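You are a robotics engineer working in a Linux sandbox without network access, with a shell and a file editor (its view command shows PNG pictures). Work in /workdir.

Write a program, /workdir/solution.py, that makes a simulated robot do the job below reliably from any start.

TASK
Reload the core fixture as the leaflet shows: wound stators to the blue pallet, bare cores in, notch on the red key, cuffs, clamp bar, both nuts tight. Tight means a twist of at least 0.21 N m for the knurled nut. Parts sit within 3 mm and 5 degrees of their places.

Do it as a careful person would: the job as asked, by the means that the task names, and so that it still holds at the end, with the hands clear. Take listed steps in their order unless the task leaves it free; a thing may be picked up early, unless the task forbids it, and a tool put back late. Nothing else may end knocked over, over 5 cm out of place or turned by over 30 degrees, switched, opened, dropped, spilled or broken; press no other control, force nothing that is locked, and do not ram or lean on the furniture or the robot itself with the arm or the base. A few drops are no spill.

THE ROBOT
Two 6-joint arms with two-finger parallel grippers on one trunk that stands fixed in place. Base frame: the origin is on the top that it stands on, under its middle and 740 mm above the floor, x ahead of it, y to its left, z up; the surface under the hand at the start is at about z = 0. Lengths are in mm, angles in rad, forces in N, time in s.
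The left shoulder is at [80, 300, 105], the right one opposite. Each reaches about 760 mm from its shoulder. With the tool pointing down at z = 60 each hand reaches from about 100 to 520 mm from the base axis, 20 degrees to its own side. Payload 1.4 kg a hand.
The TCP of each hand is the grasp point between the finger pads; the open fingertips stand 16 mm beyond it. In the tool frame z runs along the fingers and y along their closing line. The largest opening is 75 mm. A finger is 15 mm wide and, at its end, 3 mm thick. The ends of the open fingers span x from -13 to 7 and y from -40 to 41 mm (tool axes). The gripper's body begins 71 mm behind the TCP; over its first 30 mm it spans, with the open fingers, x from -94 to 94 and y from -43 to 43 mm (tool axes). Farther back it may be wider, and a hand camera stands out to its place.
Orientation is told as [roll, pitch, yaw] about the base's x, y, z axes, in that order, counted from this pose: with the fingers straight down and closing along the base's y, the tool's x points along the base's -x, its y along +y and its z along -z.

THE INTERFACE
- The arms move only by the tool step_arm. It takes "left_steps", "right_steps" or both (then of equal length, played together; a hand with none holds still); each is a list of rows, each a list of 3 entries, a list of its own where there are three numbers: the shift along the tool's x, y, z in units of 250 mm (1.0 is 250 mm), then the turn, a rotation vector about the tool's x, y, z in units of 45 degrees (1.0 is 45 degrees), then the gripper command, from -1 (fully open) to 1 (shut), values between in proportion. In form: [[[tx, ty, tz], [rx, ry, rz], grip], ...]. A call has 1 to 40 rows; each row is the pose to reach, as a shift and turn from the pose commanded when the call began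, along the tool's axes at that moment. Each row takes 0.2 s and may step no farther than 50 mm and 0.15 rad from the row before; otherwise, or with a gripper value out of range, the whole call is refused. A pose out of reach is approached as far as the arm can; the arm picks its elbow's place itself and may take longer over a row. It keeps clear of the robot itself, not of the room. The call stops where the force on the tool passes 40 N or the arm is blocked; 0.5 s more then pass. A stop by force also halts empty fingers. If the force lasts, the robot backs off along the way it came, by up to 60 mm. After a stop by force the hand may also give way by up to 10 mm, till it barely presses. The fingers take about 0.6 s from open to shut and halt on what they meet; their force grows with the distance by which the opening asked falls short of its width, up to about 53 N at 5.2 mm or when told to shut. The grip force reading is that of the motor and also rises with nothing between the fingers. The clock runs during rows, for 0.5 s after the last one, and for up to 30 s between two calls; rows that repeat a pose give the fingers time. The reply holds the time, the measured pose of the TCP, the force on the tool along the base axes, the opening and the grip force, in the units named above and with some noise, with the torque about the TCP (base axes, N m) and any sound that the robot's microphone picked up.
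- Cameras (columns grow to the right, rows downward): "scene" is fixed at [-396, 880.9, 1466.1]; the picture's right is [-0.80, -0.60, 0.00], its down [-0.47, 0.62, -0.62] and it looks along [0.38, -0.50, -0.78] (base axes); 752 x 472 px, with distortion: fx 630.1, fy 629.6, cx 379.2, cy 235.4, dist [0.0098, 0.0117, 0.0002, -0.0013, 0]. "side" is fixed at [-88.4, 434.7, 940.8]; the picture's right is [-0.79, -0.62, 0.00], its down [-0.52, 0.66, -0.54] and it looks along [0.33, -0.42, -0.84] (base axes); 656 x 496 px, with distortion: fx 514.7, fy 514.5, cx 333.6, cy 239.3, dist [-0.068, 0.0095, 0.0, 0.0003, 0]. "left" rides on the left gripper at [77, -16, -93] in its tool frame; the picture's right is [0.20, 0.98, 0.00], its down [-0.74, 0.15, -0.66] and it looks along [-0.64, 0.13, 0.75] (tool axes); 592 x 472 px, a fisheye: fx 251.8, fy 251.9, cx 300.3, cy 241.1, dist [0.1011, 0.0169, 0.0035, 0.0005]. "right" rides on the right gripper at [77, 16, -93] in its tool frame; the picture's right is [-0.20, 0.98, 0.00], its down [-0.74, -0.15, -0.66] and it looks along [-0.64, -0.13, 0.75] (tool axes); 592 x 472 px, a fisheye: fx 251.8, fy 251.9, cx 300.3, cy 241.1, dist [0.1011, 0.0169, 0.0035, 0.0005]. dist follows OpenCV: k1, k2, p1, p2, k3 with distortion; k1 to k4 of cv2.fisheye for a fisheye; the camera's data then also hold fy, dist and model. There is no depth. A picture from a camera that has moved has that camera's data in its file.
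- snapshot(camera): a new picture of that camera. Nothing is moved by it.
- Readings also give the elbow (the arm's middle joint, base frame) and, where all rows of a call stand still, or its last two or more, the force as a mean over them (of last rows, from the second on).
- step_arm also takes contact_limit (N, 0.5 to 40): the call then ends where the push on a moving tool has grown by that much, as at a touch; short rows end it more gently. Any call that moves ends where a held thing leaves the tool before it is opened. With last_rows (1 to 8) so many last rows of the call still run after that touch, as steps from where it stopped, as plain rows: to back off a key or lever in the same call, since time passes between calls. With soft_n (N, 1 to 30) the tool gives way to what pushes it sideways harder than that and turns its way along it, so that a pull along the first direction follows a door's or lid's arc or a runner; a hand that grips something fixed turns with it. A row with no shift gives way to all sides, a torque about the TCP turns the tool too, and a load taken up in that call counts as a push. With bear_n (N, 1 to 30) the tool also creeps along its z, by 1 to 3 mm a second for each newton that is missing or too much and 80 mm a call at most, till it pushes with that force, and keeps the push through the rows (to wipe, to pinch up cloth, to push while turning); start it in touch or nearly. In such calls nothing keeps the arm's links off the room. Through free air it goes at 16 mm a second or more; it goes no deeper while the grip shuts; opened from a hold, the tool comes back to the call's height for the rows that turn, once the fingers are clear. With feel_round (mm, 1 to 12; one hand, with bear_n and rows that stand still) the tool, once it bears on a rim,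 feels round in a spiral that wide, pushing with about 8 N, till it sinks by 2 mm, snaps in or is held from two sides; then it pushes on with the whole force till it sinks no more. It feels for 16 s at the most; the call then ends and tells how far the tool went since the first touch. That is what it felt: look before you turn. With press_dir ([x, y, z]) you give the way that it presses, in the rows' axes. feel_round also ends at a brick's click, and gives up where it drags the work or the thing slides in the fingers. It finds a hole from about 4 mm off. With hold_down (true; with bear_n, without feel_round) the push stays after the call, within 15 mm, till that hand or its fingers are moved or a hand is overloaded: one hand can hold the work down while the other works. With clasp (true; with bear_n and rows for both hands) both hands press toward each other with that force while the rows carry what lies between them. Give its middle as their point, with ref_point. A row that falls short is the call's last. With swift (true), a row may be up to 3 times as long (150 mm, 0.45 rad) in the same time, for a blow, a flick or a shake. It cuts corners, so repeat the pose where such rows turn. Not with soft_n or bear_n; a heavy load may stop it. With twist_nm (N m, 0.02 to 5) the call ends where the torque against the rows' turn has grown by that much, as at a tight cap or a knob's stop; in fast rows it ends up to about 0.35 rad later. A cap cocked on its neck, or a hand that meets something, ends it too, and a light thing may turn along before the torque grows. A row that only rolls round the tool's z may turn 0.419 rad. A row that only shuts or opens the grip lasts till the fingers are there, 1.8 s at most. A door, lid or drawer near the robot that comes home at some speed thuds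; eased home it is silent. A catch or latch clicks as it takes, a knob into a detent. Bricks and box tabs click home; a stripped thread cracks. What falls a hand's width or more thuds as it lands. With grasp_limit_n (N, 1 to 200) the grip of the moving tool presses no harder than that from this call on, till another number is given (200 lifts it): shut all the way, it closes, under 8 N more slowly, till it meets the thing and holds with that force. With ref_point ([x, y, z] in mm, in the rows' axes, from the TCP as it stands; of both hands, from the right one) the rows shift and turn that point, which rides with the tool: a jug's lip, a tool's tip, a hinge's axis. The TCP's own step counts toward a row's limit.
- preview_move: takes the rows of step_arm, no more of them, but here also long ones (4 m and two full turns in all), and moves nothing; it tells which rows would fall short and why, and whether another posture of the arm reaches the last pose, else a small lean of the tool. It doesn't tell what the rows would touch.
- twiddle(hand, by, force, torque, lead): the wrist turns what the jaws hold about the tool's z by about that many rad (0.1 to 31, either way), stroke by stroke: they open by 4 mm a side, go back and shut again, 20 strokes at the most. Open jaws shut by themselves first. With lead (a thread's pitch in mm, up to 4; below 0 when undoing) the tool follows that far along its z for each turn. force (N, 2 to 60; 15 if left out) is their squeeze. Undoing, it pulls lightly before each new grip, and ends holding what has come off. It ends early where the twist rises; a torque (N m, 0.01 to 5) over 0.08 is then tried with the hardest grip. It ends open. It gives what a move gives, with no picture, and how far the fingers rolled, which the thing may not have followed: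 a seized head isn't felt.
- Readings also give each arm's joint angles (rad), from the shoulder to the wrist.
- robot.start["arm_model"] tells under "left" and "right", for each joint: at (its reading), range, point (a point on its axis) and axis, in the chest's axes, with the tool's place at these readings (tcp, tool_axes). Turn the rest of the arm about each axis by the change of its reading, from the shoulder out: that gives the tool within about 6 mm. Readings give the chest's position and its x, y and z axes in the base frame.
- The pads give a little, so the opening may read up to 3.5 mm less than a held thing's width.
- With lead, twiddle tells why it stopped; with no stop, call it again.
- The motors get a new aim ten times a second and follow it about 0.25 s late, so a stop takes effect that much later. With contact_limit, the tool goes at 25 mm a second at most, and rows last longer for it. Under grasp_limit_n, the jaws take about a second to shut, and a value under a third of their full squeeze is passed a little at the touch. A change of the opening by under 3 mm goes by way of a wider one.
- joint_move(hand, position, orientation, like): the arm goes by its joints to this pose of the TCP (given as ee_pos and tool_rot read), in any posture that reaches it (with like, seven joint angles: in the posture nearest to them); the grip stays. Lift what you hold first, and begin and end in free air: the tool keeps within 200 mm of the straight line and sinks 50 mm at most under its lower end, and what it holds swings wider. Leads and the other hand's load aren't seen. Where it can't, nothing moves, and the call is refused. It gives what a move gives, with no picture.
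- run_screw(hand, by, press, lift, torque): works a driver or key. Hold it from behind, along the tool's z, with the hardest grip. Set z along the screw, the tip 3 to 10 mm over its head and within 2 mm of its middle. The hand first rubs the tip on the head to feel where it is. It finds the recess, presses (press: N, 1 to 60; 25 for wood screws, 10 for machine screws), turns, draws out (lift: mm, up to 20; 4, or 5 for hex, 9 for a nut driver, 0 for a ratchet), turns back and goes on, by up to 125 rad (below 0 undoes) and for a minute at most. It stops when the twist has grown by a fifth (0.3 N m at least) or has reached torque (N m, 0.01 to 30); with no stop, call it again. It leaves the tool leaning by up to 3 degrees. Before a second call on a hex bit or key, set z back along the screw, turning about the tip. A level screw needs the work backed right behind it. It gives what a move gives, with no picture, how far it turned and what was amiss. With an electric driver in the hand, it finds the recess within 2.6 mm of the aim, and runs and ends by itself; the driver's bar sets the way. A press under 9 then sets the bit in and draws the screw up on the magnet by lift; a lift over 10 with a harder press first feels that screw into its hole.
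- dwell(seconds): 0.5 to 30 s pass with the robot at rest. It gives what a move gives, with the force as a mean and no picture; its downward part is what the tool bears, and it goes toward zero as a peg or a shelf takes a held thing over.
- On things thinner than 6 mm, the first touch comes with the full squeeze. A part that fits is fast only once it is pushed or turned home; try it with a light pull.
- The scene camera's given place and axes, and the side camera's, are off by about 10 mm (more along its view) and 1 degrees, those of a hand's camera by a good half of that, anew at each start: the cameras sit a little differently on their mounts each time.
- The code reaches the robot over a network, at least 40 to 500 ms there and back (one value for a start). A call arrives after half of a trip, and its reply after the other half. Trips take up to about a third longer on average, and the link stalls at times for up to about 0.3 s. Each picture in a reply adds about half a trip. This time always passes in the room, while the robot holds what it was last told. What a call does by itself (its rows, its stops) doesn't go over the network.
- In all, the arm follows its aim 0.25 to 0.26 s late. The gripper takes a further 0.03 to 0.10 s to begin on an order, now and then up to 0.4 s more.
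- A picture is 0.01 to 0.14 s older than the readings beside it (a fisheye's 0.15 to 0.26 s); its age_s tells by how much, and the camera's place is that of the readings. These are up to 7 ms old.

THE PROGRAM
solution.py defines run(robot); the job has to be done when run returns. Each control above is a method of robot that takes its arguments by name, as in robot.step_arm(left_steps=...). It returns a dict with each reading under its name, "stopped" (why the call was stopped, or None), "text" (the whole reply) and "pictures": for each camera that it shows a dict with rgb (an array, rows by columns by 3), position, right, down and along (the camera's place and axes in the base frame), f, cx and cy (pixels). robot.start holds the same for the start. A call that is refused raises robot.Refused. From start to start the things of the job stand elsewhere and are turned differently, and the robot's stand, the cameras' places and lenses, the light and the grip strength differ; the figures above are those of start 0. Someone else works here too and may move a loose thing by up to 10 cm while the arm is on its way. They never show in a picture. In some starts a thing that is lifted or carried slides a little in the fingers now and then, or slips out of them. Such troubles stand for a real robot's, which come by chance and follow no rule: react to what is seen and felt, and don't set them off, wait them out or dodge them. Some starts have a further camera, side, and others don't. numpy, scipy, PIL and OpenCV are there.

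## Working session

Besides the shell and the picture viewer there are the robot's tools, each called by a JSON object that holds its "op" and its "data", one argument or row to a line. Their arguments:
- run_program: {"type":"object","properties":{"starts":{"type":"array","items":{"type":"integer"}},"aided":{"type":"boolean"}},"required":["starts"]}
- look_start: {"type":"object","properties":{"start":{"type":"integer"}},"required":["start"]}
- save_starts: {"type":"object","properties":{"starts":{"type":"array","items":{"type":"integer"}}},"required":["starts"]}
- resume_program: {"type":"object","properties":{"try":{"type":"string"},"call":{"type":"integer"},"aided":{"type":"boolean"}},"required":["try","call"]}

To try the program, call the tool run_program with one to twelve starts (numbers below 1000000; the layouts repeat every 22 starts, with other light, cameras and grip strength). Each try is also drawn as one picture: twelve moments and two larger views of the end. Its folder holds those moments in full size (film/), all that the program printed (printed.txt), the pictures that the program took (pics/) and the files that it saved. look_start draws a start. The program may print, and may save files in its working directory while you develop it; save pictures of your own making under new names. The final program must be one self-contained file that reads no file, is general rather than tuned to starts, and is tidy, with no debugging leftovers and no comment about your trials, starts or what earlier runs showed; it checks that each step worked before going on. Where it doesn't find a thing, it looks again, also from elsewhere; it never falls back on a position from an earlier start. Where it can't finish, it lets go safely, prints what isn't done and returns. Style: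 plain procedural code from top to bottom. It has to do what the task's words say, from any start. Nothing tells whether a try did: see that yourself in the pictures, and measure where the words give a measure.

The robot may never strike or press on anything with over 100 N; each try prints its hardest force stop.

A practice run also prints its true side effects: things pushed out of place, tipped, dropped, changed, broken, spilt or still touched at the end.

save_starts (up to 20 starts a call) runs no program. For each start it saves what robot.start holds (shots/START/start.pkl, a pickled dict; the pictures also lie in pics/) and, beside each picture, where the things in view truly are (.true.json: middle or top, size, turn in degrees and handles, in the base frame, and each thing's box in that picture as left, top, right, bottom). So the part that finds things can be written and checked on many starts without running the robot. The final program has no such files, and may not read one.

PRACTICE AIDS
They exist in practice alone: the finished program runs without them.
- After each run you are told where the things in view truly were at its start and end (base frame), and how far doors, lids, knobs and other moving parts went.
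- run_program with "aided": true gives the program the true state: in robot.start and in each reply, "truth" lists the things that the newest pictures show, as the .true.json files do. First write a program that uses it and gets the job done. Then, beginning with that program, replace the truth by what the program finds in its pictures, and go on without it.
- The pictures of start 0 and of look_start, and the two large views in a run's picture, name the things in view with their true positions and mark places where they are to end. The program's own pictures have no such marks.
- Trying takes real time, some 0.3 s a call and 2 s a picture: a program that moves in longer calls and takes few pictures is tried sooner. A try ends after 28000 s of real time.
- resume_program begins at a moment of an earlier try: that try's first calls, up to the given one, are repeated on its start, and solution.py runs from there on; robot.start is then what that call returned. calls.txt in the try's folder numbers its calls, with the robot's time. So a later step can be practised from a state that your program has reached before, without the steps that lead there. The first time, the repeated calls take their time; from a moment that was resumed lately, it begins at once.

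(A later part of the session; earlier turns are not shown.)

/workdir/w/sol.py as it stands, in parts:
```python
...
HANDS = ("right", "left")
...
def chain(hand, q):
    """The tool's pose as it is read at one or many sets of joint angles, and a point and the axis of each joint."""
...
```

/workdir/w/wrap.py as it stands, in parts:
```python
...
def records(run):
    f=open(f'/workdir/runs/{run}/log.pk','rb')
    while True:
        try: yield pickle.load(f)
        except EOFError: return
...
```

{"op": "run_program", "data": {
  "starts": [220,221,222,223,224,225,226,227,228,229],
  "aided": true
}}

```text
start 220: the program ran to its end; ended at 1044 s after 366 calls; force stops 0; side effects: none; picture: runs/017_start220/film.png
truly, at the start (base frame, mm): small wound stator middle [166.0, -111.0, 25.0], turned 169.0 degrees; small bare core middle [286.0, 208.0, 17.0], turned -22.0 degrees; nylon cuff middle [326.0, 52.0, 9.0], turned -103.0 degrees; small wound stator middle [342.0, -258.0, 29.0], turned 70.0 degrees; small bare core middle [95.0, 128.0, 13.0], turned -107.0 degrees; nylon cuff middle [334.0, -27.0, 9.0], turned 13.0 degrees; small wound stator middle [466.0, -348.0, 25.0], turned 11.0 degrees; small bare core middle [474.0, 251.0, 13.0], turned -158.0 degrees; nylon cuff middle [345.0, -202.0, 9.0], turned 145.0 degrees; small wound stator middle [350.0, -143.0, 25.0], turned -112.0 degrees; small bare core middle [189.0, 341.0, 13.0], turned 109.0 degrees; nylon cuff middle [151.0, -11.0, 9.0], turned -58.0 degrees; clamp bar middle [431.0, -88.0, 16.0], turned -88.0 degrees; knurled nut middle [189.0, -289.0, 9.0], turned 167.0 degrees; knurled nut middle [512.0, -359.0, 9.0], turned 128.0 degrees; mandrel nut middle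 [390.0, 445.0, 12.0], turned -90.0 degrees
truly, at the end (base frame, mm): small wound stator middle [241.0, -316.0, 35.0], turned 126.0 degrees; small bare core middle [245.0, 46.0, 43.0], turned -90.0 degrees; nylon cuff middle [244.0, 46.0, 57.0], turned 169.0 degrees; small wound stator middle [319.0, -316.0, 35.0], turned 30.0 degrees; small bare core middle [245.0, -206.0, 43.0], turned -91.0 degrees; nylon cuff middle [245.0, -122.0, 57.0], turned 82.0 degrees; small wound stator middle [319.0, -394.0, 35.0], turned -4.0 degrees; small bare core middle [245.0, -122.0, 43.0], turned -90.0 degrees; nylon cuff middle [245.0, -38.0, 57.0], turned -120.0 degrees; small wound stator middle [241.0, -394.0, 35.0], turned -67.0 degrees; small bare core middle [245.0, -38.0, 43.0], turned -89.0 degrees; nylon cuff middle [245.0, -206.0, 57.0], turned 120.0 degrees; clamp bar middle [245.0, -79.0, 82.0], turned -90.0 degrees; knurled nut middle [245.0, -164.0, 83.0], turned -144.0 degrees; knurled nut middle [245.0, 4.0, 83.0], turned -123.0 degrees; blue pole middle [239.0, 473.0, 25.0], turned 180.0 degrees
The fixture is reloaded.

start 221: the program ran to its end; ended at 1225 s after 445 calls; force stops 0; side effects: none; picture: runs/017_start221/film.png
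truly, at the start (base frame, mm): small wound stator middle [161.0, 182.0, 29.0], turned 17.0 degrees; small bare core middle [258.0, 179.0, 17.0], turned -74.0 degrees; nylon cuff middle [154.0, -17.0, 9.0], turned 104.0 degrees; small wound stator middle [319.0, -127.0, 25.0], turned -121.0 degrees; small bare core middle [336.0, 50.0, 13.0], turned 98.0 degrees; nylon cuff middle [333.0, -33.0, 9.0], turned -99.0 degrees; small wound stator middle [381.0, -368.0, 29.0], turned -105.0 degrees; small bare core middle [473.0, 235.0, 13.0], turned -161.0 degrees; nylon cuff middle [482.0, 147.0, 9.0], turned -37.0 degrees; small wound stator middle [308.0, -31.0, 41.0], turned 6.0 degrees; small bare core middle [283.0, 264.0, 17.0], turned 22.0 degrees; nylon cuff middle [375.0, -292.0, 9.0], turned -106.0 degrees; clamp bar middle [430.0, -80.0, 16.0], turned -90.0 degrees; knurled nut middle [297.0, -267.0, 9.0], turned -12.0 degrees; knurled nut middle [359.0, -206.0, 9.0], turned 128.0 degrees; mandrel nut middle [390.0, 445.0, 12.0], turned -90.0 degrees
truly, at the end (base frame, mm): small wound stator middle [319.0, -316.0, 35.0], turned 17.0 degrees; small bare core middle [245.0, -122.0, 43.0], turned -90.0 degrees; nylon cuff middle [245.0, -122.0, 57.0], turned 92.0 degrees; small wound stator middle [241.0, -316.0, 35.0], turned -74.0 degrees; small bare core middle [245.0, -206.0, 43.0], turned -91.0 degrees; nylon cuff middle [245.0, -38.0, 57.0], turned -32.0 degrees; small wound stator middle [319.0, -394.0, 35.0], turned -63.0 degrees; small bare core middle [245.0, -38.0, 43.0], turned -90.0 degrees; nylon cuff middle [245.0, 47.0, 57.0], turned 70.0 degrees; small wound stator middle [241.0, -394.0, 35.0], turned 25.0 degrees; small bare core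 middle [245.0, 46.0, 43.0], turned -90.0 degrees; nylon cuff middle [245.0, -205.0, 57.0], turned 156.0 degrees; clamp bar middle [245.0, -81.0, 82.0], turned 90.0 degrees; knurled nut middle [245.0, -164.0, 83.0], turned 100.0 degrees; knurled nut middle [245.0, 4.0, 83.0], turned -171.0 degrees; blue pole middle [239.0, 473.0, 25.0], turned 180.0 degrees
The fixture is reloaded.

start 222: the program ran to its end; ended at 1282 s after 451 calls; force stops 0; side effects: none; picture: runs/017_start222/film.png
truly, at the start (base frame, mm): small wound stator middle [356.0, -210.0, 25.0], turned 99.0 degrees; small bare core middle [161.0, -123.0, 13.0], turned -179.0 degrees; nylon cuff middle [374.0, 79.0, 9.0], turned 82.0 degrees; small wound stator middle [245.0, -38.0, 43.0], turned -90.0 degrees; small bare core middle [283.0, 159.0, 17.0], turned 56.0 degrees; nylon cuff middle [348.0, -75.0, 9.0], turned 56.0 degrees; small wound stator middle [178.0, 147.0, 32.0], turned 12.0 degrees; small bare core middle [441.0, 176.0, 13.0], turned -103.0 degrees; nylon cuff middle [573.0, -303.0, 9.0], turned -119.0 degrees; small wound stator middle [337.0, -2.0, 28.0], turned -169.0 degrees; small bare core middle [155.0, 354.0, 13.0], turned 120.0 degrees; nylon cuff middle [334.0, -156.0, 9.0], turned -91.0 degrees; clamp bar middle [427.0, -74.0, 16.0], turned -90.0 degrees; knurled nut middle [124.0, -205.0, 9.0], turned 74.0 degrees; knurled nut middle [459.0, -449.0, 9.0], turned 103.0 degrees; mandrel nut middle [390.0, 445.0, 12.0], turned -90.0 degrees
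truly, at the end (base frame, mm): small wound stator middle [319.0, -316.0, 35.0], turned 56.0 degrees; small bare core middle [245.0, -206.0, 43.0], turned -91.0 degrees; nylon cuff middle [244.0, 46.0, 57.0], turned 156.0 degrees; small wound stator middle [319.0, -394.0, 35.0], turned 75.0 degrees; small bare core middle [245.0, -122.0, 43.0], turned -90.0 degrees; nylon cuff middle [245.0, -122.0, 57.0], turned 43.0 degrees; small wound stator middle [241.0, -394.0, 35.0], turned -16.0 degrees; small bare core middle [245.0, 46.0, 43.0], turned -91.0 degrees; nylon cuff middle [245.0, -206.0, 57.0], turned -104.0 degrees; small wound stator middle [241.0, -316.0, 35.0], turned 160.0 degrees; small bare core middle [245.0, -38.0, 43.0], turned -90.0 degrees; nylon cuff middle [245.0, -39.0, 57.0], turned -41.0 degrees; clamp bar middle [245.0, -79.0, 82.0], turned -90.0 degrees; knurled nut middle [245.0, -164.0, 83.0], turned -142.0 degrees; knurled nut middle [245.0, 4.0, 83.0], turned -23.0 degrees; blue pole middle [239.0, 473.0, 25.0], turned 180.0 degrees
The fixture is reloaded.

start 223: the program ran to its end; ended at 1184 s after 404 calls; force stops 0; side effects: none; picture: runs/017_start223/film.png
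truly, at the start (base frame, mm): small wound stator middle [297.0, 266.0, 29.0], turned -144.0 degrees; small bare core middle [429.0, 185.0, 13.0], turned 101.0 degrees; nylon cuff middle [325.0, 55.0, 9.0], turned -85.0 degrees; small wound stator middle [412.0, -292.0, 31.0], turned 82.0 degrees; small bare core middle [405.0, 280.0, 13.0], turned -5.0 degrees; nylon cuff middle [320.0, -103.0, 9.0], turned -107.0 degrees; small wound stator middle [325.0, 50.0, 42.0], turned -57.0 degrees; small bare core middle [168.0, 1.0, 13.0], turned -139.0 degrees; nylon cuff middle [177.0, -266.0, 9.0], turned -145.0 degrees; small wound stator middle [438.0, -417.0, 25.0], turned 167.0 degrees; small bare core middle [51.0, 118.0, 13.0], turned 55.0 degrees; nylon cuff middle [454.0, -309.0, 13.0], turned 37.0 degrees; clamp bar middle [448.0, -68.0, 16.0], turned -86.0 degrees; knurled nut middle [352.0, -24.0, 9.0], turned 128.0 degrees; knurled nut middle [362.0, -170.0, 9.0], turned 176.0 degrees; grey core tray middle [289.0, 210.0, 7.0], turned -90.0 degrees
truly, at the end (base frame, mm): small wound stator middle [319.0, -394.0, 35.0], turned -163.0 degrees; small bare core middle [245.0, -122.0, 43.0], turned -90.0 degrees; nylon cuff middle [245.0, -38.0, 57.0], turned 22.0 degrees; small wound stator middle [319.0, -316.0, 35.0], turned 147.0 degrees; small bare core middle [245.0, 46.0, 43.0], turned -90.0 degrees; nylon cuff middle [245.0, -122.0, 57.0], turned -20.0 degrees; small wound stator middle [241.0, -315.0, 35.0], turned 97.0 degrees; small bare core middle [245.0, -206.0, 43.0], turned -91.0 degrees; nylon cuff middle [245.0, 46.0, 57.0], turned -29.0 degrees; small wound stator middle [241.0, -394.0, 35.0], turned 123.0 degrees; small bare core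 middle [245.0, -38.0, 43.0], turned -90.0 degrees; nylon cuff middle [245.0, -206.0, 57.0], turned -18.0 degrees; clamp bar middle [245.0, -79.0, 82.0], turned -90.0 degrees; knurled nut middle [245.0, 4.0, 83.0], turned 131.0 degrees; knurled nut middle [245.0, -164.0, 83.0], turned 17.0 degrees; blue pole middle [239.0, 473.0, 25.0], turned 180.0 degrees
The fixture is reloaded.

start 224: the program ran to its end; ended at 1169 s after 423 calls; force stops 0; side effects: none; picture: runs/017_start224/film.png
truly, at the start (base frame, mm): small wound stator middle [101.0, -12.0, 25.0], turned -119.0 degrees; small bare core middle [347.0, 29.0, 13.0], turned 104.0 degrees; nylon cuff middle [444.0, 185.0, 9.0], turned 102.0 degrees; small wound stator middle [306.0, -93.0, 31.0], turned -174.0 degrees; small bare core middle [267.0, 170.0, 17.0], turned 178.0 degrees; nylon cuff middle [348.0, -44.0, 9.0], turned 17.0 degrees; small wound stator middle [403.0, -312.0, 25.0], turned -153.0 degrees; small bare core middle [69.0, 145.0, 13.0], turned 84.0 degrees; nylon cuff middle [128.0, -62.0, 9.0], turned 78.0 degrees; small wound stator middle [503.0, -352.0, 25.0], turned 65.0 degrees; small bare core middle [207.0, 339.0, 13.0], turned -15.0 degrees; nylon cuff middle [322.0, -186.0, 9.0], turned -108.0 degrees; clamp bar middle [446.0, -93.0, 16.0], turned -89.0 degrees; knurled nut middle [138.0, -219.0, 9.0], turned 120.0 degrees; knurled nut middle [379.0, -445.0, 9.0], turned 161.0 degrees; mandrel nut middle [390.0, 445.0, 12.0], turned -90.0 degrees
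truly, at the end (base frame, mm): small wound stator middle [241.0, -394.0, 35.0], turned 129.0 degrees; small bare core middle [245.0, -122.0, 43.0], turned -90.0 degrees; nylon cuff middle [245.0, 47.0, 57.0], turned -84.0 degrees; small wound stator middle [241.0, -316.0, 35.0], turned 142.0 degrees; small bare core middle [245.0, 46.0, 43.0], turned -91.0 degrees; nylon cuff middle [245.0, -38.0, 57.0], turned -56.0 degrees; small wound stator middle [319.0, -316.0, 35.0], turned -100.0 degrees; small bare core middle [245.0, -206.0, 43.0], turned -91.0 degrees; nylon cuff middle [245.0, -122.0, 57.0], turned 171.0 degrees; small wound stator middle [319.0, -394.0, 35.0], turned 47.0 degrees; small bare core middle [245.0, -38.0, 43.0], turned -89.0 degrees; nylon cuff middle [245.0, -205.0, 57.0], turned 174.0 degrees; clamp bar middle [245.0, -80.0, 82.0], turned -90.0 degrees; knurled nut middle [245.0, -164.0, 83.0], turned -94.0 degrees; knurled nut middle [245.0, 4.0, 83.0], turned 26.0 degrees; blue pole middle [239.0, 473.0, 25.0], turned 180.0 degrees
The fixture is reloaded.

start 225: the program ran to its end; ended at 1208 s after 393 calls; force stops 0; side effects: none; picture: runs/017_start225/film.png
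truly, at the start (base frame, mm): small wound stator middle [163.0, 426.0, 25.0], turned -95.0 degrees; small bare core middle [133.0, 184.0, 13.0], turned 175.0 degrees; nylon cuff middle [358.0, 98.0, 9.0], turned -91.0 degrees; small wound stator middle [319.0, 319.0, 29.0], turned -116.0 degrees; small bare core middle [425.0, 434.0, 13.0], turned 160.0 degrees; nylon cuff middle [74.0, -77.0, 9.0], turned -8.0 degrees; small wound stator middle [435.0, -196.0, 25.0], turned 118.0 degrees; small bare core middle [280.0, 466.0, 13.0], turned 161.0 degrees; nylon cuff middle [316.0, -29.0, 9.0], turned 124.0 degrees; small wound stator middle [315.0, 65.0, 34.0], turned 15.0 degrees; small bare core middle [437.0, 266.0, 13.0], turned -69.0 degrees; nylon cuff middle [343.0, -115.0, 9.0], turned -96.0 degrees; clamp bar middle [438.0, 26.0, 16.0], turned -86.0 degrees; knurled nut middle [371.0, -286.0, 9.0], turned -71.0 degrees; knurled nut middle [524.0, -251.0, 9.0], turned -98.0 degrees; grey core tray middle [288.0, 300.0, 7.0], turned -90.0 degrees
truly, at the end (base frame, mm): small wound stator middle [319.0, -216.0, 35.0], turned 151.0 degrees; small bare core middle [245.0, 146.0, 43.0], turned -90.0 degrees; nylon cuff middle [245.0, 62.0, 57.0], turned -145.0 degrees; small wound stator middle [241.0, -216.0, 35.0], turned 44.0 degrees; small bare core middle [245.0, -22.0, 43.0], turned -90.0 degrees; nylon cuff middle [245.0, 146.0, 57.0], turned 67.0 degrees; small wound stator middle [319.0, -294.0, 35.0], turned 61.0 degrees; small bare core middle [245.0, 62.0, 43.0], turned -89.0 degrees; nylon cuff middle [245.0, -22.0, 57.0], turned -143.0 degrees; small wound stator middle [241.0, -294.0, 35.0], turned 138.0 degrees; small bare core middle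 [245.0, -106.0, 43.0], turned -90.0 degrees; nylon cuff middle [245.0, -106.0, 57.0], turned -91.0 degrees; clamp bar middle [245.0, 19.0, 82.0], turned -90.0 degrees; knurled nut middle [245.0, 104.0, 83.0], turned 180.0 degrees; knurled nut middle [245.0, -64.0, 83.0], turned 123.0 degrees; blue pole middle [239.0, 573.0, 25.0], turned 180.0 degrees
The fixture is reloaded.

start 226: the program ran to its end; ended at 1262 s after 391 calls; force stops 0; side effects: none; picture: runs/017_start226/film.png
truly, at the start (base frame, mm): small wound stator middle [166.0, -3.0, 25.0], turned -146.0 degrees; small bare core middle [421.0, 315.0, 13.0], turned 172.0 degrees; nylon cuff middle [346.0, 97.0, 9.0], turned -148.0 degrees; small wound stator middle [297.0, -26.0, 38.0], turned -82.0 degrees; small bare core middle [405.0, 210.0, 13.0], turned -15.0 degrees; nylon cuff middle [316.0, 4.0, 11.0], turned -93.0 degrees; small wound stator middle [310.0, -117.0, 30.0], turned 101.0 degrees; small bare core middle [82.0, 90.0, 13.0], turned -4.0 degrees; nylon cuff middle [349.0, -183.0, 9.0], turned -28.0 degrees; small wound stator middle [420.0, -295.0, 25.0], turned -42.0 degrees; small bare core middle [250.0, 388.0, 13.0], turned -114.0 degrees; nylon cuff middle [258.0, -445.0, 9.0], turned 124.0 degrees; clamp bar middle [467.0, -36.0, 16.0], turned -85.0 degrees; knurled nut middle [609.0, -236.0, 9.0], turned -113.0 degrees; knurled nut middle [143.0, -118.0, 9.0], turned -62.0 degrees; grey core tray middle [233.0, 272.0, 7.0], turned -89.0 degrees
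truly, at the end (base frame, mm): small wound stator middle [241.0, -266.0, 35.0], turned -153.0 degrees; small bare core middle [245.0, -72.0, 43.0], turned -90.0 degrees; nylon cuff middle [245.0, 96.0, 57.0], turned -159.0 degrees; small wound stator middle [241.0, -344.0, 35.0], turned -34.0 degrees; small bare core middle [245.0, 96.0, 43.0], turned -90.0 degrees; nylon cuff middle [246.0, 12.0, 57.0], turned 172.0 degrees; small wound stator middle [319.0, -344.0, 35.0], turned 47.0 degrees; small bare core middle [245.0, -156.0, 43.0], turned -90.0 degrees; nylon cuff middle [245.0, -156.0, 57.0], turned -117.0 degrees; small wound stator middle [319.0, -265.0, 35.0], turned -33.0 degrees; small bare core middle [245.0, 12.0, 43.0], turned -90.0 degrees; nylon cuff middle [245.0, -72.0, 57.0], turned -13.0 degrees; clamp bar middle [244.0, -29.0, 82.0], turned -90.0 degrees; knurled nut middle [245.0, 54.0, 83.0], turned 168.0 degrees; knurled nut middle [245.0, -114.0, 83.0], turned -18.0 degrees; blue pole middle [239.0, 523.0, 25.0], turned 180.0 degrees
The fixture is reloaded.

start 227: the program ran to its end; ended at 137 s after 80 calls; force stops 0; side effects: none; picture: runs/017_start227/film.png
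truly, at the start (base frame, mm): small wound stator middle [274.0, 203.0, 25.0], turned 151.0 degrees; small bare core middle [92.0, -88.0, 13.0], turned -178.0 degrees; nylon cuff middle [334.0, -75.0, 9.0], turned -55.0 degrees; small wound stator middle [324.0, -206.0, 25.0], turned 15.0 degrees; small bare core middle [425.0, 50.0, 13.0], turned 97.0 degrees; nylon cuff middle [471.0, 164.0, 9.0], turned 112.0 degrees; small wound stator middle [444.0, -577.0, 28.0], turned -40.0 degrees; small bare core middle [229.0, 99.0, 17.0], turned 25.0 degrees; nylon cuff middle [350.0, -161.0, 13.0], turned -68.0 degrees; small wound stator middle [395.0, -112.0, 28.0], turned -140.0 degrees; small bare core middle [132.0, 131.0, 13.0], turned 155.0 degrees; nylon cuff middle [172.0, -370.0, 9.0], turned 69.0 degrees; clamp bar middle [456.0, -173.0, 16.0], turned -96.0 degrees; knurled nut middle [330.0, -325.0, 9.0], turned -86.0 degrees; knurled nut middle [434.0, -502.0, 9.0], turned -167.0 degrees; mandrel nut middle [390.0, 345.0, 12.0], turned -90.0 degrees
truly, at the end (base frame, mm): small wound stator middle [274.0, 203.0, 25.0], turned 151.0 degrees; small bare core middle [92.0, -88.0, 13.0], turned -178.0 degrees; nylon cuff middle [334.0, -75.0, 9.0], turned -55.0 degrees; small wound stator middle [324.0, -206.0, 25.0], turned 15.0 degrees; small bare core middle [425.0, 50.0, 13.0], turned 97.0 degrees; nylon cuff middle [471.0, 164.0, 9.0], turned 112.0 degrees; small wound stator middle [444.0, -577.0, 28.0], turned -40.0 degrees; small bare core middle [229.0, 99.0, 17.0], turned 25.0 degrees; nylon cuff middle [350.0, -161.0, 13.0], turned -68.0 degrees; small wound stator middle [395.0, -112.0, 28.0], turned -140.0 degrees; small bare core middle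 [132.0, 131.0, 13.0], turned 155.0 degrees; nylon cuff middle [172.0, -370.0, 9.0], turned 69.0 degrees; clamp bar middle [456.0, -173.0, 16.0], turned -96.0 degrees; knurled nut middle [330.0, -325.0, 9.0], turned -86.0 degrees; knurled nut middle [434.0, -502.0, 9.0], turned -167.0 degrees; red pole middle [239.0, 497.0, 25.0], turned 180.0 degrees
Nothing is done: the fixture or the pallet was not found.

start 228: the program ran to its end; ended at 1375 s after 463 calls; force stops 0; side effects: none; picture: runs/017_start228/film.png
truly, at the start (base frame, mm): small wound stator middle [160.0, 197.0, 25.0], turned -109.0 degrees; small bare core middle [435.0, 249.0, 13.0], turned 84.0 degrees; nylon cuff middle [335.0, 227.0, 9.0], turned -83.0 degrees; small wound stator middle [245.0, 162.0, 43.0], turned -90.0 degrees; small bare core middle [291.0, 344.0, 17.0], turned -121.0 degrees; nylon cuff middle [171.0, -13.0, 9.0], turned 110.0 degrees; small wound stator middle [323.0, 163.0, 34.0], turned 51.0 degrees; small bare core middle [189.0, 326.0, 13.0], turned -84.0 degrees; nylon cuff middle [377.0, 45.0, 9.0], turned -107.0 degrees; small wound stator middle [315.0, -44.0, 42.0], turned -28.0 degrees; small bare core middle [145.0, 459.0, 13.0], turned 47.0 degrees; nylon cuff middle [320.0, -44.0, 9.0], turned -79.0 degrees; clamp bar middle [475.0, 2.0, 16.0], turned -83.0 degrees; knurled nut middle [358.0, 155.0, 12.0], turned -82.0 degrees; knurled nut middle [432.0, -210.0, 9.0], turned -74.0 degrees; grey core tray middle [305.0, 396.0, 7.0], turned -87.0 degrees
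truly, at the end (base frame, mm): small wound stator middle [319.0, -116.0, 35.0], turned -147.0 degrees; small bare core middle [245.0, 78.0, 43.0], turned -90.0 degrees; nylon cuff middle [245.0, 162.0, 57.0], turned 90.0 degrees; small wound stator middle [241.0, -116.0, 35.0], turned 82.0 degrees; small bare core middle [245.0, 162.0, 43.0], turned -89.0 degrees; nylon cuff middle [245.0, 78.0, 57.0], turned 48.0 degrees; small wound stator middle [319.0, -194.0, 35.0], turned -41.0 degrees; small bare core middle [245.0, 246.0, 43.0], turned -91.0 degrees; nylon cuff middle [245.0, 246.0, 57.0], turned -9.0 degrees; small wound stator middle [241.0, -193.0, 35.0], turned -120.0 degrees; small bare core middle [245.0, -6.0, 43.0], turned -90.0 degrees; nylon cuff middle [245.0, -6.0, 57.0], turned -119.0 degrees; clamp bar middle [245.0, 120.0, 82.0], turned -90.0 degrees; knurled nut middle [245.0, 204.0, 83.0], turned 36.0 degrees; knurled nut middle [245.0, 36.0, 83.0], turned 47.0 degrees; grey core tray middle [305.0, 396.0, 7.0], turned -87.0 degrees
The fixture is reloaded.

start 229: the program ran to its end; ended at 1178 s after 430 calls; force stops 0; side effects: none; picture: runs/017_start229/film.png
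truly, at the start (base frame, mm): small wound stator middle [130.0, -4.0, 30.0], turned 105.0 degrees; small bare core middle [89.0, 468.0, 13.0], turned 142.0 degrees; nylon cuff middle [434.0, 374.0, 9.0], turned 140.0 degrees; small wound stator middle [298.0, -13.0, 25.0], turned 153.0 degrees; small bare core middle [454.0, 281.0, 13.0], turned -179.0 degrees; nylon cuff middle [284.0, 136.0, 9.0], turned 110.0 degrees; small wound stator middle [299.0, 292.0, 34.0], turned 135.0 degrees; small bare core middle [21.0, 127.0, 13.0], turned 107.0 degrees; nylon cuff middle [406.0, -266.0, 9.0], turned -43.0 degrees; small wound stator middle [378.0, -151.0, 25.0], turned -115.0 degrees; small bare core middle [180.0, 300.0, 17.0], turned 143.0 degrees; nylon cuff middle [107.0, 82.0, 9.0], turned -117.0 degrees; clamp bar middle [380.0, 70.0, 16.0], turned -90.0 degrees; knurled nut middle [132.0, -61.0, 9.0], turned 139.0 degrees; knurled nut middle [284.0, -90.0, 9.0], turned -44.0 degrees; grey core tray middle [236.0, 350.0, 7.0], turned -90.0 degrees
truly, at the end (base frame, mm): small wound stator middle [269.0, -244.0, 35.0], turned 1.0 degrees; small bare core middle [195.0, -56.0, 43.0], turned -90.0 degrees; nylon cuff middle [195.0, 196.0, 57.0], turned 115.0 degrees; small wound stator middle [191.0, -244.0, 35.0], turned 57.0 degrees; small bare core middle [195.0, 196.0, 43.0], turned -91.0 degrees; nylon cuff middle [195.0, 112.0, 57.0], turned 29.0 degrees; small wound stator middle [191.0, -166.0, 35.0], turned 177.0 degrees; small bare core middle [195.0, 28.0, 43.0], turned -90.0 degrees; nylon cuff middle [195.0, -56.0, 57.0], turned 117.0 degrees; small wound stator middle [269.0, -165.0, 35.0], turned 151.0 degrees; small bare core middle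 [195.0, 112.0, 43.0], turned -90.0 degrees; nylon cuff middle [195.0, 28.0, 57.0], turned -144.0 degrees; clamp bar middle [194.0, 70.0, 82.0], turned -90.0 degrees; knurled nut middle [195.0, -14.0, 83.0], turned 145.0 degrees; knurled nut middle [195.0, 154.0, 83.0], turned -46.0 degrees; blue pole middle [257.0, 623.0, 25.0], turned 180.0 degrees
The fixture is reloaded.
```

```bash
cd /workdir; cp -r src w/src_017; cat > w/odd.sh <<'EOF'
#!/bin/bash
# unusual events of a run
for d in /workdir/runs/$1*; do echo "== $(basename $d) $(tail -1 $d/trace.txt)"; grep -E "STOPPED|FAILED|NOT SEATED|SEARCH|MAKE_ROOM|SPARE|False|REFUSED|Error|discover|leads" $d/trace.txt | sed 's/; the commanded pose is now the measured one//; s/step_arm stopped in //' | cut -c1-${2:-150}; done
EOF
chmod +x w/odd.sh; w/odd.sh 017
```

```text
== 017_start220 [366] end 1553s real 108s cpu
== 017_start221 [445] end 1834s real 118s cpu
[200] PICK FAILED
[202]  find False s0.03 d [0. 0. 0.] r [0. 0. 0.] t0 loc[9. 7. 0.] T[525  98   9] y-38 t0
[202] SEARCH_NEAR
[202]  discover cuff ['[328.6 -41.2   8.7] t0 y-148 s0.84', '[523.5  84.8   8.5] t0 y-69 s0.75']
[237] SPARE_GOAL
== 017_start222 [451] end 1827s real 130s cpu
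[78] STOPPED row 13 (right hand): the held thing left the tool
[78] BRING FAILED
[80] SEARCH_NEAR
[83]  discover stator ['[353.2  49.3  24.3] t0 y106 s0.54']
[102]  find False s0.26 d [0. 0. 0.] r [0. 0. 0.] t91 loc[375. 241.   0.] T[379  -4  28] y-173 t90
[105]  find False s0.17 d [0. 0. 0.] r [0. 0. 0.] t91 loc[233. 157.   0.] T[379  -4  28] y-173 t90
[108]  find False s0.18 d [0. 0. 0.] r [0. 0. 0.] t91 loc[347. 195.   0.] T[379  -4  28] y-173 t90
[108] SEARCH_NEAR
[108]  discover stator ['[367.6  -4.4  27.4] t87 y-88 s0.41']
[111]  leads 0.10
[114]  leads 0.31
[384] STOPPED row 7 (right hand): the held thing left the tool
[386] PICK FAILED
== 017_start223 [404] end 1756s real 119s cpu
[125] PICK FAILED
[163]  find False s0.04 d [0. 0. 0.] r [0. 0. 0.] t0 loc[159. 107.   0.] T[104  71  13] y54 t0
[163] SEARCH_NEAR
[163]  discover core ['[167.6  21.7  12.6] t37 y-175 s0.43']
[166]  find False s0.04 d [0. 0. 0.] r [0. 0. 0.] t37 loc[162. 108.   2.] T[104  71  13] y54 t0
[166] SEARCH_NEAR
[166]  discover core ['[96.3 72.8 12.4] t0 y144 s0.67']
[229] SEARCH_BENCH
[231]  discover cuff []
[233]  discover cuff ['[ 189.5 -126.7    8.8] t0 y-133 s0.52']
[236]  find False s0.21 d [0. 0. 0.] r [0. 0. 0.] t0 loc[288. 233.   3.] T[ 245 -122   58] y-20 t0
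[236] SEARCH_NEAR
[236]  discover cuff ['[ 221.  -236.2   15.2] t31 y23 s0.73']
[239]  find False s0.15 d [0. 0. 0.] r [0. 0. 0.] t31 loc[269. 147.   1.] T[ 245 -206   58] y-18 t0
[239] SEARCH_NEAR
[239]  discover cuff ['[434.3  38.1  11. ] t22 y-2 s0.48']
[242]  find False s0.11 d [0. 0. 0.] r [0. 0. 0.] t22 loc[0. 0. 0.] T[325  55   9] y-85 t0
[242] SEARCH_NEAR
[242]  discover cuff ['[319.8  58.2   9.3] t0 y-8 s0.83']
== 017_start224 [420] end 1764s real 124s cpu
[150] PICK FAILED
[157] PICK FAILED
[157] MAKE_ROOM
[160] REFUSED joint_move it found no way there; nothing moved
[161] REFUSED joint_move it found no way there; nothing moved
[162] REFUSED joint_move it found no way there; nothing moved
[170] PICK FAILED
[182]   wobble False [-0.6 -1.9 29. ] r[0 1 0] F [ 0.6 -1.6 -0.2] w55.6
[347] STOPPED row 7 (right hand): the held thing left the tool
[349] PICK FAILED
== 017_start225 [393] end 1769s real 125s cpu
[105]  find False s0.03 d [0. 0. 0.] r [0. 0. 0.] t0 loc[0. 0. 0.] T[452 376  13] y162 t0
[105] SEARCH_NEAR
[105]  discover core ['[455.8 373.3  11.1] t0 y-110 s0.69']
== 017_start226 [391] end 1819s real 120s cpu
[206]  find False s0.02 d [0. 0. 0.] r [0. 0. 0.] t0 loc[212. 144.   2.] T[ 405 -200    9] y-31 t0
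[206] SEARCH_NEAR
[206]  discover cuff ['[204.3 134.2  13.2] t4 y72 s0.52']
[208]  find False s0.16 d [0. 0. 0.] r [0. 0. 0.] t4 loc[106.  87.   2.] T[245  96  58] y-159 t0
[208] SEARCH_NEAR
[208]  discover cuff ['[213.6  -8.2   8.1] t58 y123 s0.30']
[215]  find False s0.00 d [0. 0. 0.] r [0. 0. 0.] t41 loc[245. 129.   0.] T[246  12  58] y172 t0
[215] SEARCH_NEAR
[215]  discover cuff ['[ 409.4 -188.2    9. ] t0 y118 s0.78']
== 017_start227 [80] end 196s real 5s cpu
[40] map False 107s 
[80] map False 196s 
== 017_start228 [463] end 2034s real 141s cpu
[75] PICK FAILED
[130]  find False s0.14 d [0. 0. 0.] r [0. 0. 0.] t0 loc[150. 107.   0.] T[174 381  13] y-83 t0
[130] SEARCH_NEAR
[130]  discover core ['[160.  382.6  11.4] t0 y8 s0.59']
[225] SEARCH_BENCH
[227]  discover cuff []
[230]  discover cuff ['[312.4 -41.1   8.8] t0 y51 s0.63']
[350]  start_nut False
[359]  start_nut False
[367]  start_nut False
[375]  start_nut False
[376] SPARE_GOAL
== 017_start229 [429] end 1777s real 132s cpu
[102] PICK FAILED
[160] PICK FAILED
[160] MAKE_ROOM
[166] PICK FAILED
[168] REFUSED joint_move it found no way there; nothing moved
[173] PICK FAILED
[173] SEARCH_NEAR
[176]  discover core ['[191.3 299.2  14.2] t0 y-129 s0.57']
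[183] PICK FAILED
[190] PICK FAILED
[190] MAKE_ROOM
[293]   wobble False [-2.7  2.1 12.1] r[ -1   1 152] F None w26.8
```

```bash
cd /workdir/w; cat t24.py; cat t14.py; cat > tr.sh <<'EOF'
#!/bin/bash
# trace lines of run $1 between calls $2 and $3
awk -v a=$2 -v b=$3 '{n=substr($1,2)+0} n>=a && n<=b' /workdir/runs/$1/trace.txt | sed 's/; the commanded pose is now the measured one//; s/  */ /g' | cut -c1-${4:-190}
EOF
chmod +x tr.sh; ./tr.sh 017_start224 140 186; echo; ./tr.sh 017_start229 96 110; ./tr.sh 017_start229 152 205
```

```text
from dev import *
f=sol.find_round_parts; cand={}
def g(kind,*a):
    r=f(kind,*a); cand[kind]=r; return r
sol.find_round_parts=g
for run in sys.argv[1:] or ['007_start%d'%s for s in (112,115,117,118,124,125,126,129)]+['012_start0','012_start21']:
    s=int(run.split('start')[1]); V=surveyviews(run); t0=time.time(); ok=map_bench(V)
    print(s,ok,'%.1fs'%(time.time()-t0),compare(s),flush=True)
    T=[t for t in truth(s%22) if t['name'] in NAMES]; M=align([p['pose'][0] for p in world['parts']],[t['centre'] for t in T]); o=''
    for k,r in cand.items():
        C=carry(M,np.array([t['centre'] for t in T if NAMES[t['name']]==k],float)); r=[(sc-doubt(p[0]),norm(C-p[0]).min()<32,p[0]) for p,sc in r if p]
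        fp=max([(a,tuple(c.round().astype(int).tolist())) for a,b,c in r if not b]+[(0,0)]); o+=' %s true %.2f false %.2f %s|'%(k,min([a for a,b,c in r if b]+[9]),fp[0],fp[1] if fp[0]>.25 else '')
    print('    ',o)
    if ok: pickle.dump((belief,world),open(f'map{s}.pkl','wb'))
from dev import *
N=[int(a) for a in sys.argv[2:]]; V=runviews(sys.argv[1],N)
mont([shot(V[n],3,90,o,gain=1.3) for o in (False,True) for n in N],len(N),'a.png')
[141] SEATED core s0.46 [-0.4 0.3 0.7] [-0.1 0.2 0.3] loc[396. 253. 2.] T[245 -38 43] y-89 t0
[141] plan core [ 60.4 145.4 13.3] t0 y174 right c11 seat ('core', 0) th0.6 
[144] find True s0.55 d [-0.7 0.4 -1.8] r [ 0. 0. -1.2] t0 loc[0. 0. 0.] T[ 69 145 13] y84 t0
[144] plan core [ 59.7 145.8 11.6] t0 y173 right c7 seat ('core', 0) th0.6 
[146] shut at [-2. -0.1 0.4]
[147] width 55.6
[150] PICK FAILED
[150] plan core [ 59.7 145.8 11.6] t0 y173 right c19 seat ('core', 0) th0.8 
[153] find True s0.57 d [ 0.4 0.4 -0.5] r [-0. -0. 1.3] t0 loc[0. 0. 0.] T[ 70 145 13] y84 t0
[153] plan core [ 60. 146.1 11.1] t0 y174 right c15 seat ('core', 0) th0.8 
[157] PICK FAILED
[157] MAKE_ROOM
[157] plan core [ 60. 146.1 11.1] t0 y174 left c21 seat None th0.0 [130. 70. 12.5] t0 y-150
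[160] plan core [ 60. 146.1 11.1] t0 y174 left c24 seat None th0.4 [130. 70. 15.2] t6 y-80
[160] REFUSED joint_move it found no way there; nothing moved
[161] REFUSED joint_move it found no way there; nothing moved
[162] plan core [ 60. 146.1 11.1] t0 y174 right c24 seat None th0.5 [ 460. -500. 12.5] t0 y90
[162] REFUSED joint_move it found no way there; nothing moved
[167] find True s0.78 d [-0.4 0.5 0.1] r [ 1.8 0.9 -0.4] t2 loc[0. 0. 0.] T[ 70 145 13] y84 t0
[167] plan core [ 59.6 146.7 11.1] t2 y173 right c21 seat None th0.5 [ 460. -500. 12.5] t0 y90
[170] PICK FAILED
[170] plan core [ 59.6 146.7 11.1] t2 y173 right c28 seat ('core', 0) th0.5 
[173] find True s0.48 d [-0.7 0.2 0.8] r [-1.8 -0.9 -0.8] t0 loc[0. 0. 0.] T[ 70 145 13] y84 t0
[173] plan core [ 58.9 146.9 11.9] t0 y173 right c26 seat ('core', 0) th0.6 
[175] find True s0.48 d [ 1.8 -0.6 -0.6] r [-0. 0. -0.2] t0 loc[0. 0. 0.] T[ 70 145 13] y84 t0
[175] plan core [ 60.7 146.3 11.3] t0 y172 right c26 seat ('core', 0) th0.6 
[178] shut at [-0.5 -2.7 0.2]
[179] width 55.6
[182] hold s0.48 d [-2. -0.2 0.2] r [-0.3 0.3 -0.6] loc[170. 102. 1.] now [-0.6 -1.9 29. ] r[0 1 0]
[182] wobble False [-0.6 -1.9 29. ] r[0 1 0] F [ 0.6 -1.6 -0.2] w55.6
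[185] hold s0.47 d [-2.2 -0.3 0.5] r [-0.1 0. -0.3] loc[172. 111. 1.] now [-0.9 -1.7 28.2] r[ 0 0 -1]

[97] SEATED stator s0.70 [-1. 0.1 0.6] [-2. -0.7 -0. ] loc[113. 59. 0.] T[ 269 -244 35] y1 t0
[97] plan core [191.6 298.8 15.1] t0 y-130 left c6 seat ('core', 0) th0.0 
[100] find True s0.55 d [-0.8 0.3 -1.3] r [ 0. 0. -1.2] t0 loc[112. 89. 1.] T[180 300 17] y143 t0
[100] plan core [190.8 299.1 13.8] t0 y-131 left c1 seat ('core', 0) th0.0 
[102] PICK FAILED
[102] plan core [105.7 468. 11.1] t0 y-132 left c6 seat ('core', 0) th0.0 
[105] find True s0.50 d [-0.9 2.4 0.7] r [-0. 0.1 0.2] t0 loc[0. 0. 0.] T[ 89 468 13] y142 t0
[105] plan core [104.8 470.4 11.8] t0 y-131 left c2 seat ('core', 0) th0.0 
[108] shut at [-1. -1. -0.2]
[109] width 55.1
[154] SEATED core s0.61 [0.2 0.1 0. ] [ 0.5 -1.5 0. ] loc[328. 239. 2.] T[195 28 43] y-89 t0
[154] plan core [190.8 299.1 13.8] t0 y-131 left c7 seat ('core', 2) th0.0 
[157] find True s0.54 d [ 1. -0.7 0.3] r [-0. -0. 2.4] t0 loc[70. 31. 1.] T[180 300 17] y143 t0
[157] plan core [191.8 298.4 14.1] t0 y-128 left c1 seat ('core', 2) th0.0 
[160] PICK FAILED
[160] MAKE_ROOM
[160] plan core [191.8 298.4 14.1] t0 y-128 left c8 seat ('core', 2) th0.2 
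[163] find True s0.54 d [-1.1 1.2 -0.2] r [ 0. 0. -0.9] t0 loc[81. 62. 1.] T[180 300 17] y143 t0
[163] plan core [190.7 299.6 14. ] t0 y-129 left c3 seat ('core', 2) th0.2 
[166] PICK FAILED
[166] plan core [190.7 299.6 14. ] t0 y-129 left c9 seat ('core', 2) th0.3 
[168] plan core [190.7 299.6 14. ] t0 y-129 left c9 seat ('core', 2) th0.3 
[168] REFUSED joint_move it found no way there; nothing moved
[170] find True s0.55 d [-0.2 1.6 -0.7] r [ 0. 0. -0.2] t0 loc[42. 34. 0.] T[180 300 17] y143 t0
[170] plan core [190.5 301.2 13.3] t0 y-129 left c5 seat ('core', 2) th0.3 
[173] PICK FAILED
[173] SEARCH_NEAR
[176] discover core ['[191.3 299.2 14.2] t0 y-129 s0.57']
[176] plan core [191.3 299.2 14.2] t0 y-129 left c13 seat ('core', 2) th0.5 
[177] plan core [191.3 299.2 14.2] t0 y-129 left c14 seat ('core', 2) th0.2 
[180] find True s0.42 d [-0.1 1.1 -0.3] r [ 0. 0. -1.2] t0 loc[60. 52. 1.] T[180 300 17] y143 t0
[180] plan core [191.2 300.3 13.9] t0 y-130 left c9 seat ('core', 2) th0.2 
[183] PICK FAILED
[183] plan core [191.2 300.3 13.9] t0 y-130 left c16 seat ('core', 2) th0.4 
[185] plan core [191.2 300.3 13.9] t0 y-130 left c17 seat ('core', 2) th0.2 
[188] find True s0.54 d [ 0.1 -2.3 0.1] r [-0. -0. 2.3] t0 loc[159. 90. 0.] T[180 300 17] y143 t0
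[188] plan core [191.2 298. 14. ] t0 y-128 left c11 seat ('core', 2) th0.2 
[190] PICK FAILED
[190] MAKE_ROOM
[190] plan core [191.2 298. 14. ] t0 y-128 left c18 seat ('core', 2) th0.2 
[193] find True s0.57 d [-0.2 0.9 0. ] r [0. 0. 0.1] t0 loc[50. 24. 0.] T[180 300 17] y143 t0
[193] plan core [191. 298.9 14. ] t0 y-128 left c13 seat ('core', 2) th0.2 
[196] shut at [-0.5 1.2 -0.1]
[197] width 55.2
[200] hold s0.52 d [-7.3 0.1 -1.5] r [ 1.4 0.6 -9.4] loc[214. 161. 0.] now [ 1.4 7.1 28.3] r[ 0 1 10]
[202] hold s0.55 d [-7.5 0.2 -1.2] r [ 1.2 0.4 -10.3] loc[226. 163. 1.] now [ 0.2 1. 29. ] r[0 0 1]
[205] wobble True [-0.1 -0. -0.5] r[0 0 2] F [-7.4 3. -1.1] w55.2
```

```bash
cd /workdir/w; cat > raw.py <<'EOF'
import wrap,sys,numpy as np,sol
from sol import *
run=sys.argv[1]; N=range(int(sys.argv[2]),int(sys.argv[3])+1)
np.set_printoptions(precision=2)
for r in wrap.records(run):
    if r[0]=='call' and r[1] in N:
        k,d=r[3],r[4]
        if r[2]=='snapshot': print(r[1],'snap'); continue
        h=k.get('hand') or [x for x in HANDS if x+'_steps' in k][0]
        t=[l for l in d['text'].split('\n') if len(sys.argv)>4 or 'reach' in l or 'stop' in l or 'short' in l or 'heard' in l or 'sound' in l]
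        print(r[1],r[2],h,'rows',len(k.get(h+'_steps',[])),d[h+'_ee_pos'],'F',d[h+'_contact_force'],'w',d[h+'_gripper_width'],'q',np.array(d[h+'_joint angles'])[[0,1,3,4,5,6]],' | '.join(t)[:420])
    if r[0]=='cmd' and r[1] in N: print('     aim',chain(r[2],r[4][-1])[0][0].round(1),'lag',((r[4][-1]-r[5])*1000).round().astype(int),r[-1])
EOF
python raw.py 017_start224 145 160;  python raw.py 017_start224 168 170; python raw.py 017_start224 180 183; python raw.py 017_start229 101 102;  python raw.py 017_start229 158 160
```

```text
145 step_arm right rows 2 [64.9, 156.9, 80.4] F [1.1, 0.3, 1.4] w 70.4 q [ 1.5   0.35  1.66  0.57  1.24 -0.62] 
     aim [ 63.4 156.8  70.8] lag [  8  15  13 -18  16  15] True
146 step_arm right rows 7 [64.1, 158.2, 39.0] F [0.6, -0.8, 2.6] w 70.4 q [ 1.5   0.4   1.77  0.41  1.25 -0.61] 
     aim [ 62.7 156.2  28.9] lag [  7  15  15 -18  13  12] True
147 step_arm right rows 4 [63.9, 158.5, 39.0] F [1.4, -0.2, 4.8] w 55.6 q [ 1.5   0.4   1.77  0.41  1.25 -0.61] 
     aim [ 62.7 156.2  28.9] lag [  6  15  13 -13  12   7] True
148 step_arm right rows 9 [64.1, 158.6, 39.2] F [1.2, -0.9, 2.2] w 55.6 q [ 1.5   0.4   1.77  0.41  1.25 -0.61] right hand out of reach, approached as far as the arm can: row 1 (row 1: the arm would meet the robot's body; short by 6.0 mm and 0.017 rad)
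     aim [ 65.2 166.7 102.6] lag [  -2  -74 -130  142   -3    1] False
149 step_arm right rows 4 [63.7, 158.4, 39.1] F [1.1, 0.9, 1.3] w 69.5 q [ 1.5   0.4   1.77  0.41  1.25 -0.61] 
     aim [ 64.1 158.6  39.2] lag [-2  0  0 -1 -3 -2] True
150 step_arm right rows 8 [65.2, 157.4, 80.8] F [0.6, 0.0, -2.1] w 69.5 q [ 1.5   0.36  1.64  0.58  1.26 -0.61] 
     aim [ 66.5 159.2  99.9] lag [ -3 -30 -24  22  -1  -3] True
151 joint_move right rows 0 [66.2, 156.9, 83.2] F [-0.5, 0.0, -2.6] w 69.5 q [ 1.5   0.36  1.64  0.59  1.26 -0.61] 
152 step_arm right rows 3 [67.3, 154.0, 84.4] F [0.4, 4.1, 0.5] w 69.5 q [ 1.44  0.24  1.87  0.3   1.12 -0.58] 
     aim [ 66.2 155.   94.6] lag [ -5 -26  13 -23 -20  10] True
153 snap
154 step_arm right rows 2 [66.3, 155.8, 81.7] F [-1.9, -0.3, 1.8] w 69.5 q [ 1.44  0.25  1.88  0.28  1.1  -0.61] 
     aim [ 67.3 155.3  71.2] lag [ -6  21  12 -17 -13 -11] True
155 step_arm right rows 7 [65.8, 156.4, 38.3] F [0.4, -0.8, 2.0] w 69.5 q [ 1.44  0.32  1.98  0.12  1.1  -0.61] 
     aim [ 66.  154.7  29.3] lag [ -4  18   9 -13 -10  -7] True
156 step_arm right rows 2 [66.2, 157.9, 39.0] F [-0.4, 0.3, 1.3] w 69.5 q [ 1.44  0.32  1.98  0.11  1.1  -0.61] right hand out of reach, approached as far as the arm can: row 1 (row 1: the arm would meet the robot's body; short by 4.0 mm and 0.017 rad)
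     aim [ 66.2 159.7  40.5] lag [  0  -1   2 -12  -1   0] False
157 step_arm right rows 8 [66.3, 157.9, 39.1] F [-0.4, 0.1, 0.8] w 69.5 q [ 1.44  0.32  1.98  0.11  1.1  -0.61] right hand out of reach, approached as far as the arm can: row 1 (row 1: the arm would meet the robot's body; short by 6.0 mm and 0.0 rad)
     aim [ 67.6 159.2 101.6] lag [  -6  -94 -130  202  -13  -13] False
158 joint_move right rows 0 [65.8, 157.9, 39.1] F [0.6, -0.8, -0.7] w 69.5 q [ 1.44  0.32  1.98  0.11  1.1  -0.61] 
159 step_arm right rows 21 [65.8, 155.7, 39.4] F [-0.7, -0.8, -1.9] w 69.5 q [ 1.44  0.32  1.97  0.14  1.1  -0.61] right hand out of reach, approached as far as the arm can: row 1 (row 1: the arm would meet the robot's body; short by 14.0 mm and 0.0 rad)
     aim [ 246.9 -503.3  195.3] lag [-2229  -445  -307  1096   528   569] False
160 step_arm left rows 23 [169.4, 143.4, 106.2] F [2.4, -1.7, 1.5] w 70.7 q [ 0.9  -0.25  2.1   1.19  1.6   0.4 ] left hand out of reach, approached as far as the arm can: row 17 (row 17: the arm would meet the other arm; short by 6.0 mm and 0.017 rad)
     aim [ 64.  136.8  78.2] lag [538 -51 154 -40  -7 119] False
168 step_arm right rows 2 [62.5, 152.9, 72.6] F [1.3, 5.2, 0.1] w 69.5 q [1.32 0.42 1.71 0.73 1.11 1.95] 
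     aim [ 62.4 153.7  82.3] lag [ -3 -27  16 -21 -15   8] True
169 step_arm right rows 8 [62.3, 153.3, 68.9] F [1.4, 1.5, 1.1] w 69.5 q [1.32 0.42 1.73 0.7  1.11 1.95] right hand out of reach, approached as far as the arm can: row 2 (row 2: the arm would meet the robot's body; short by 5.0 mm and 0.0 rad)
     aim [ 61.2 152.4  26. ] lag [  -2   72   81 -140  -13    4] False
170 step_arm right rows 8 [62.7, 151.6, 115.9] F [-1.4, -0.6, -2.4] w 69.5 q [1.32 0.37 1.61 0.87 1.1  1.94] 
     aim [ 63.5 153.2 131.8] lag [ -2 -16 -35  32  -3  -2] True
180 step_arm right rows 9 [64.5, 158.0, 76.7] F [-1.3, -0.4, -5.2] w 55.6 q [ 1.52  0.33  1.72  0.48  1.34 -0.43] 
     aim [ 65.5 167.  105. ] lag [ -3 -41 -25  -8  -6  -2] True
181 step_arm right rows 33 [238.6, -192.1, 87.9] F [0.6, -1.6, -0.2] w 55.6 q [ 0.83 -0.17  2.15  1.31  2.17  1.87] 
     aim [ 242.1 -194.    89. ] lag [ 8  5  0  1 33  9] True
182 snap
183 step_arm right rows 5 [239.1, -193.2, 110.8] F [-0.4, 0.2, -4.0] w 55.6 q [ 0.83 -0.19  2.08  1.4   2.17  1.87] 
     aim [ 242.6 -193.9  121.1] lag [  2 -19 -23  16  22  -1] True
101 step_arm left rows 2 [185.2, 299.3, 77.7] F [-0.5, 0.7, 0.7] w 70.6 q [-0.35 -0.56  2.42  1.33  1.57  1.47] left hand out of reach, approached as far as the arm can: row 1 (row 1: the arm would meet the robot's body; short by 8.0 mm and 0.035 rad)
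     aim [182.5 296.8  66. ] lag [  4  31  36 -32  -6 -10] False
102 step_arm left rows 7 [183.9, 297.6, 123.2] F [-0.6, 0.7, -0.8] w 70.6 q [-0.34 -0.57  2.24  1.5   1.57  1.49] 
     aim [185.5 298.6 132.3] lag [ -1 -13 -33  18   2  -1] True
158 step_arm left rows 2 [178.0, 303.3, 69.8] F [0.2, 0.1, 1.7] w 70.8 q [ 0.25 -0.43  2.39  1.26  1.56 -0.87] 
     aim [177.2 304.4  66.7] lag [ -1   2  13 -12   6  12] True
159 step_arm left rows 7 [177.6, 303.2, 60.0] F [2.1, -0.4, 1.8] w 70.8 q [ 0.25 -0.43  2.43  1.21  1.56 -0.87] left hand out of reach, approached as far as the arm can: row 3 (row 3: the arm would meet the robot's body; short by 12.0 mm and 0.0 rad)
     aim [174.5 304.5  24.8] lag [  -6   43  122 -156   -1    1] False
160 step_arm left rows 7 [177.7, 303.3, 108.4] F [0.1, 0.5, -2.1] w 70.8 q [ 0.25 -0.45  2.24  1.41  1.56 -0.86] 
     aim [178.9 303.3 114.8] lag [  2  -1 -25  19   4   6] True
```

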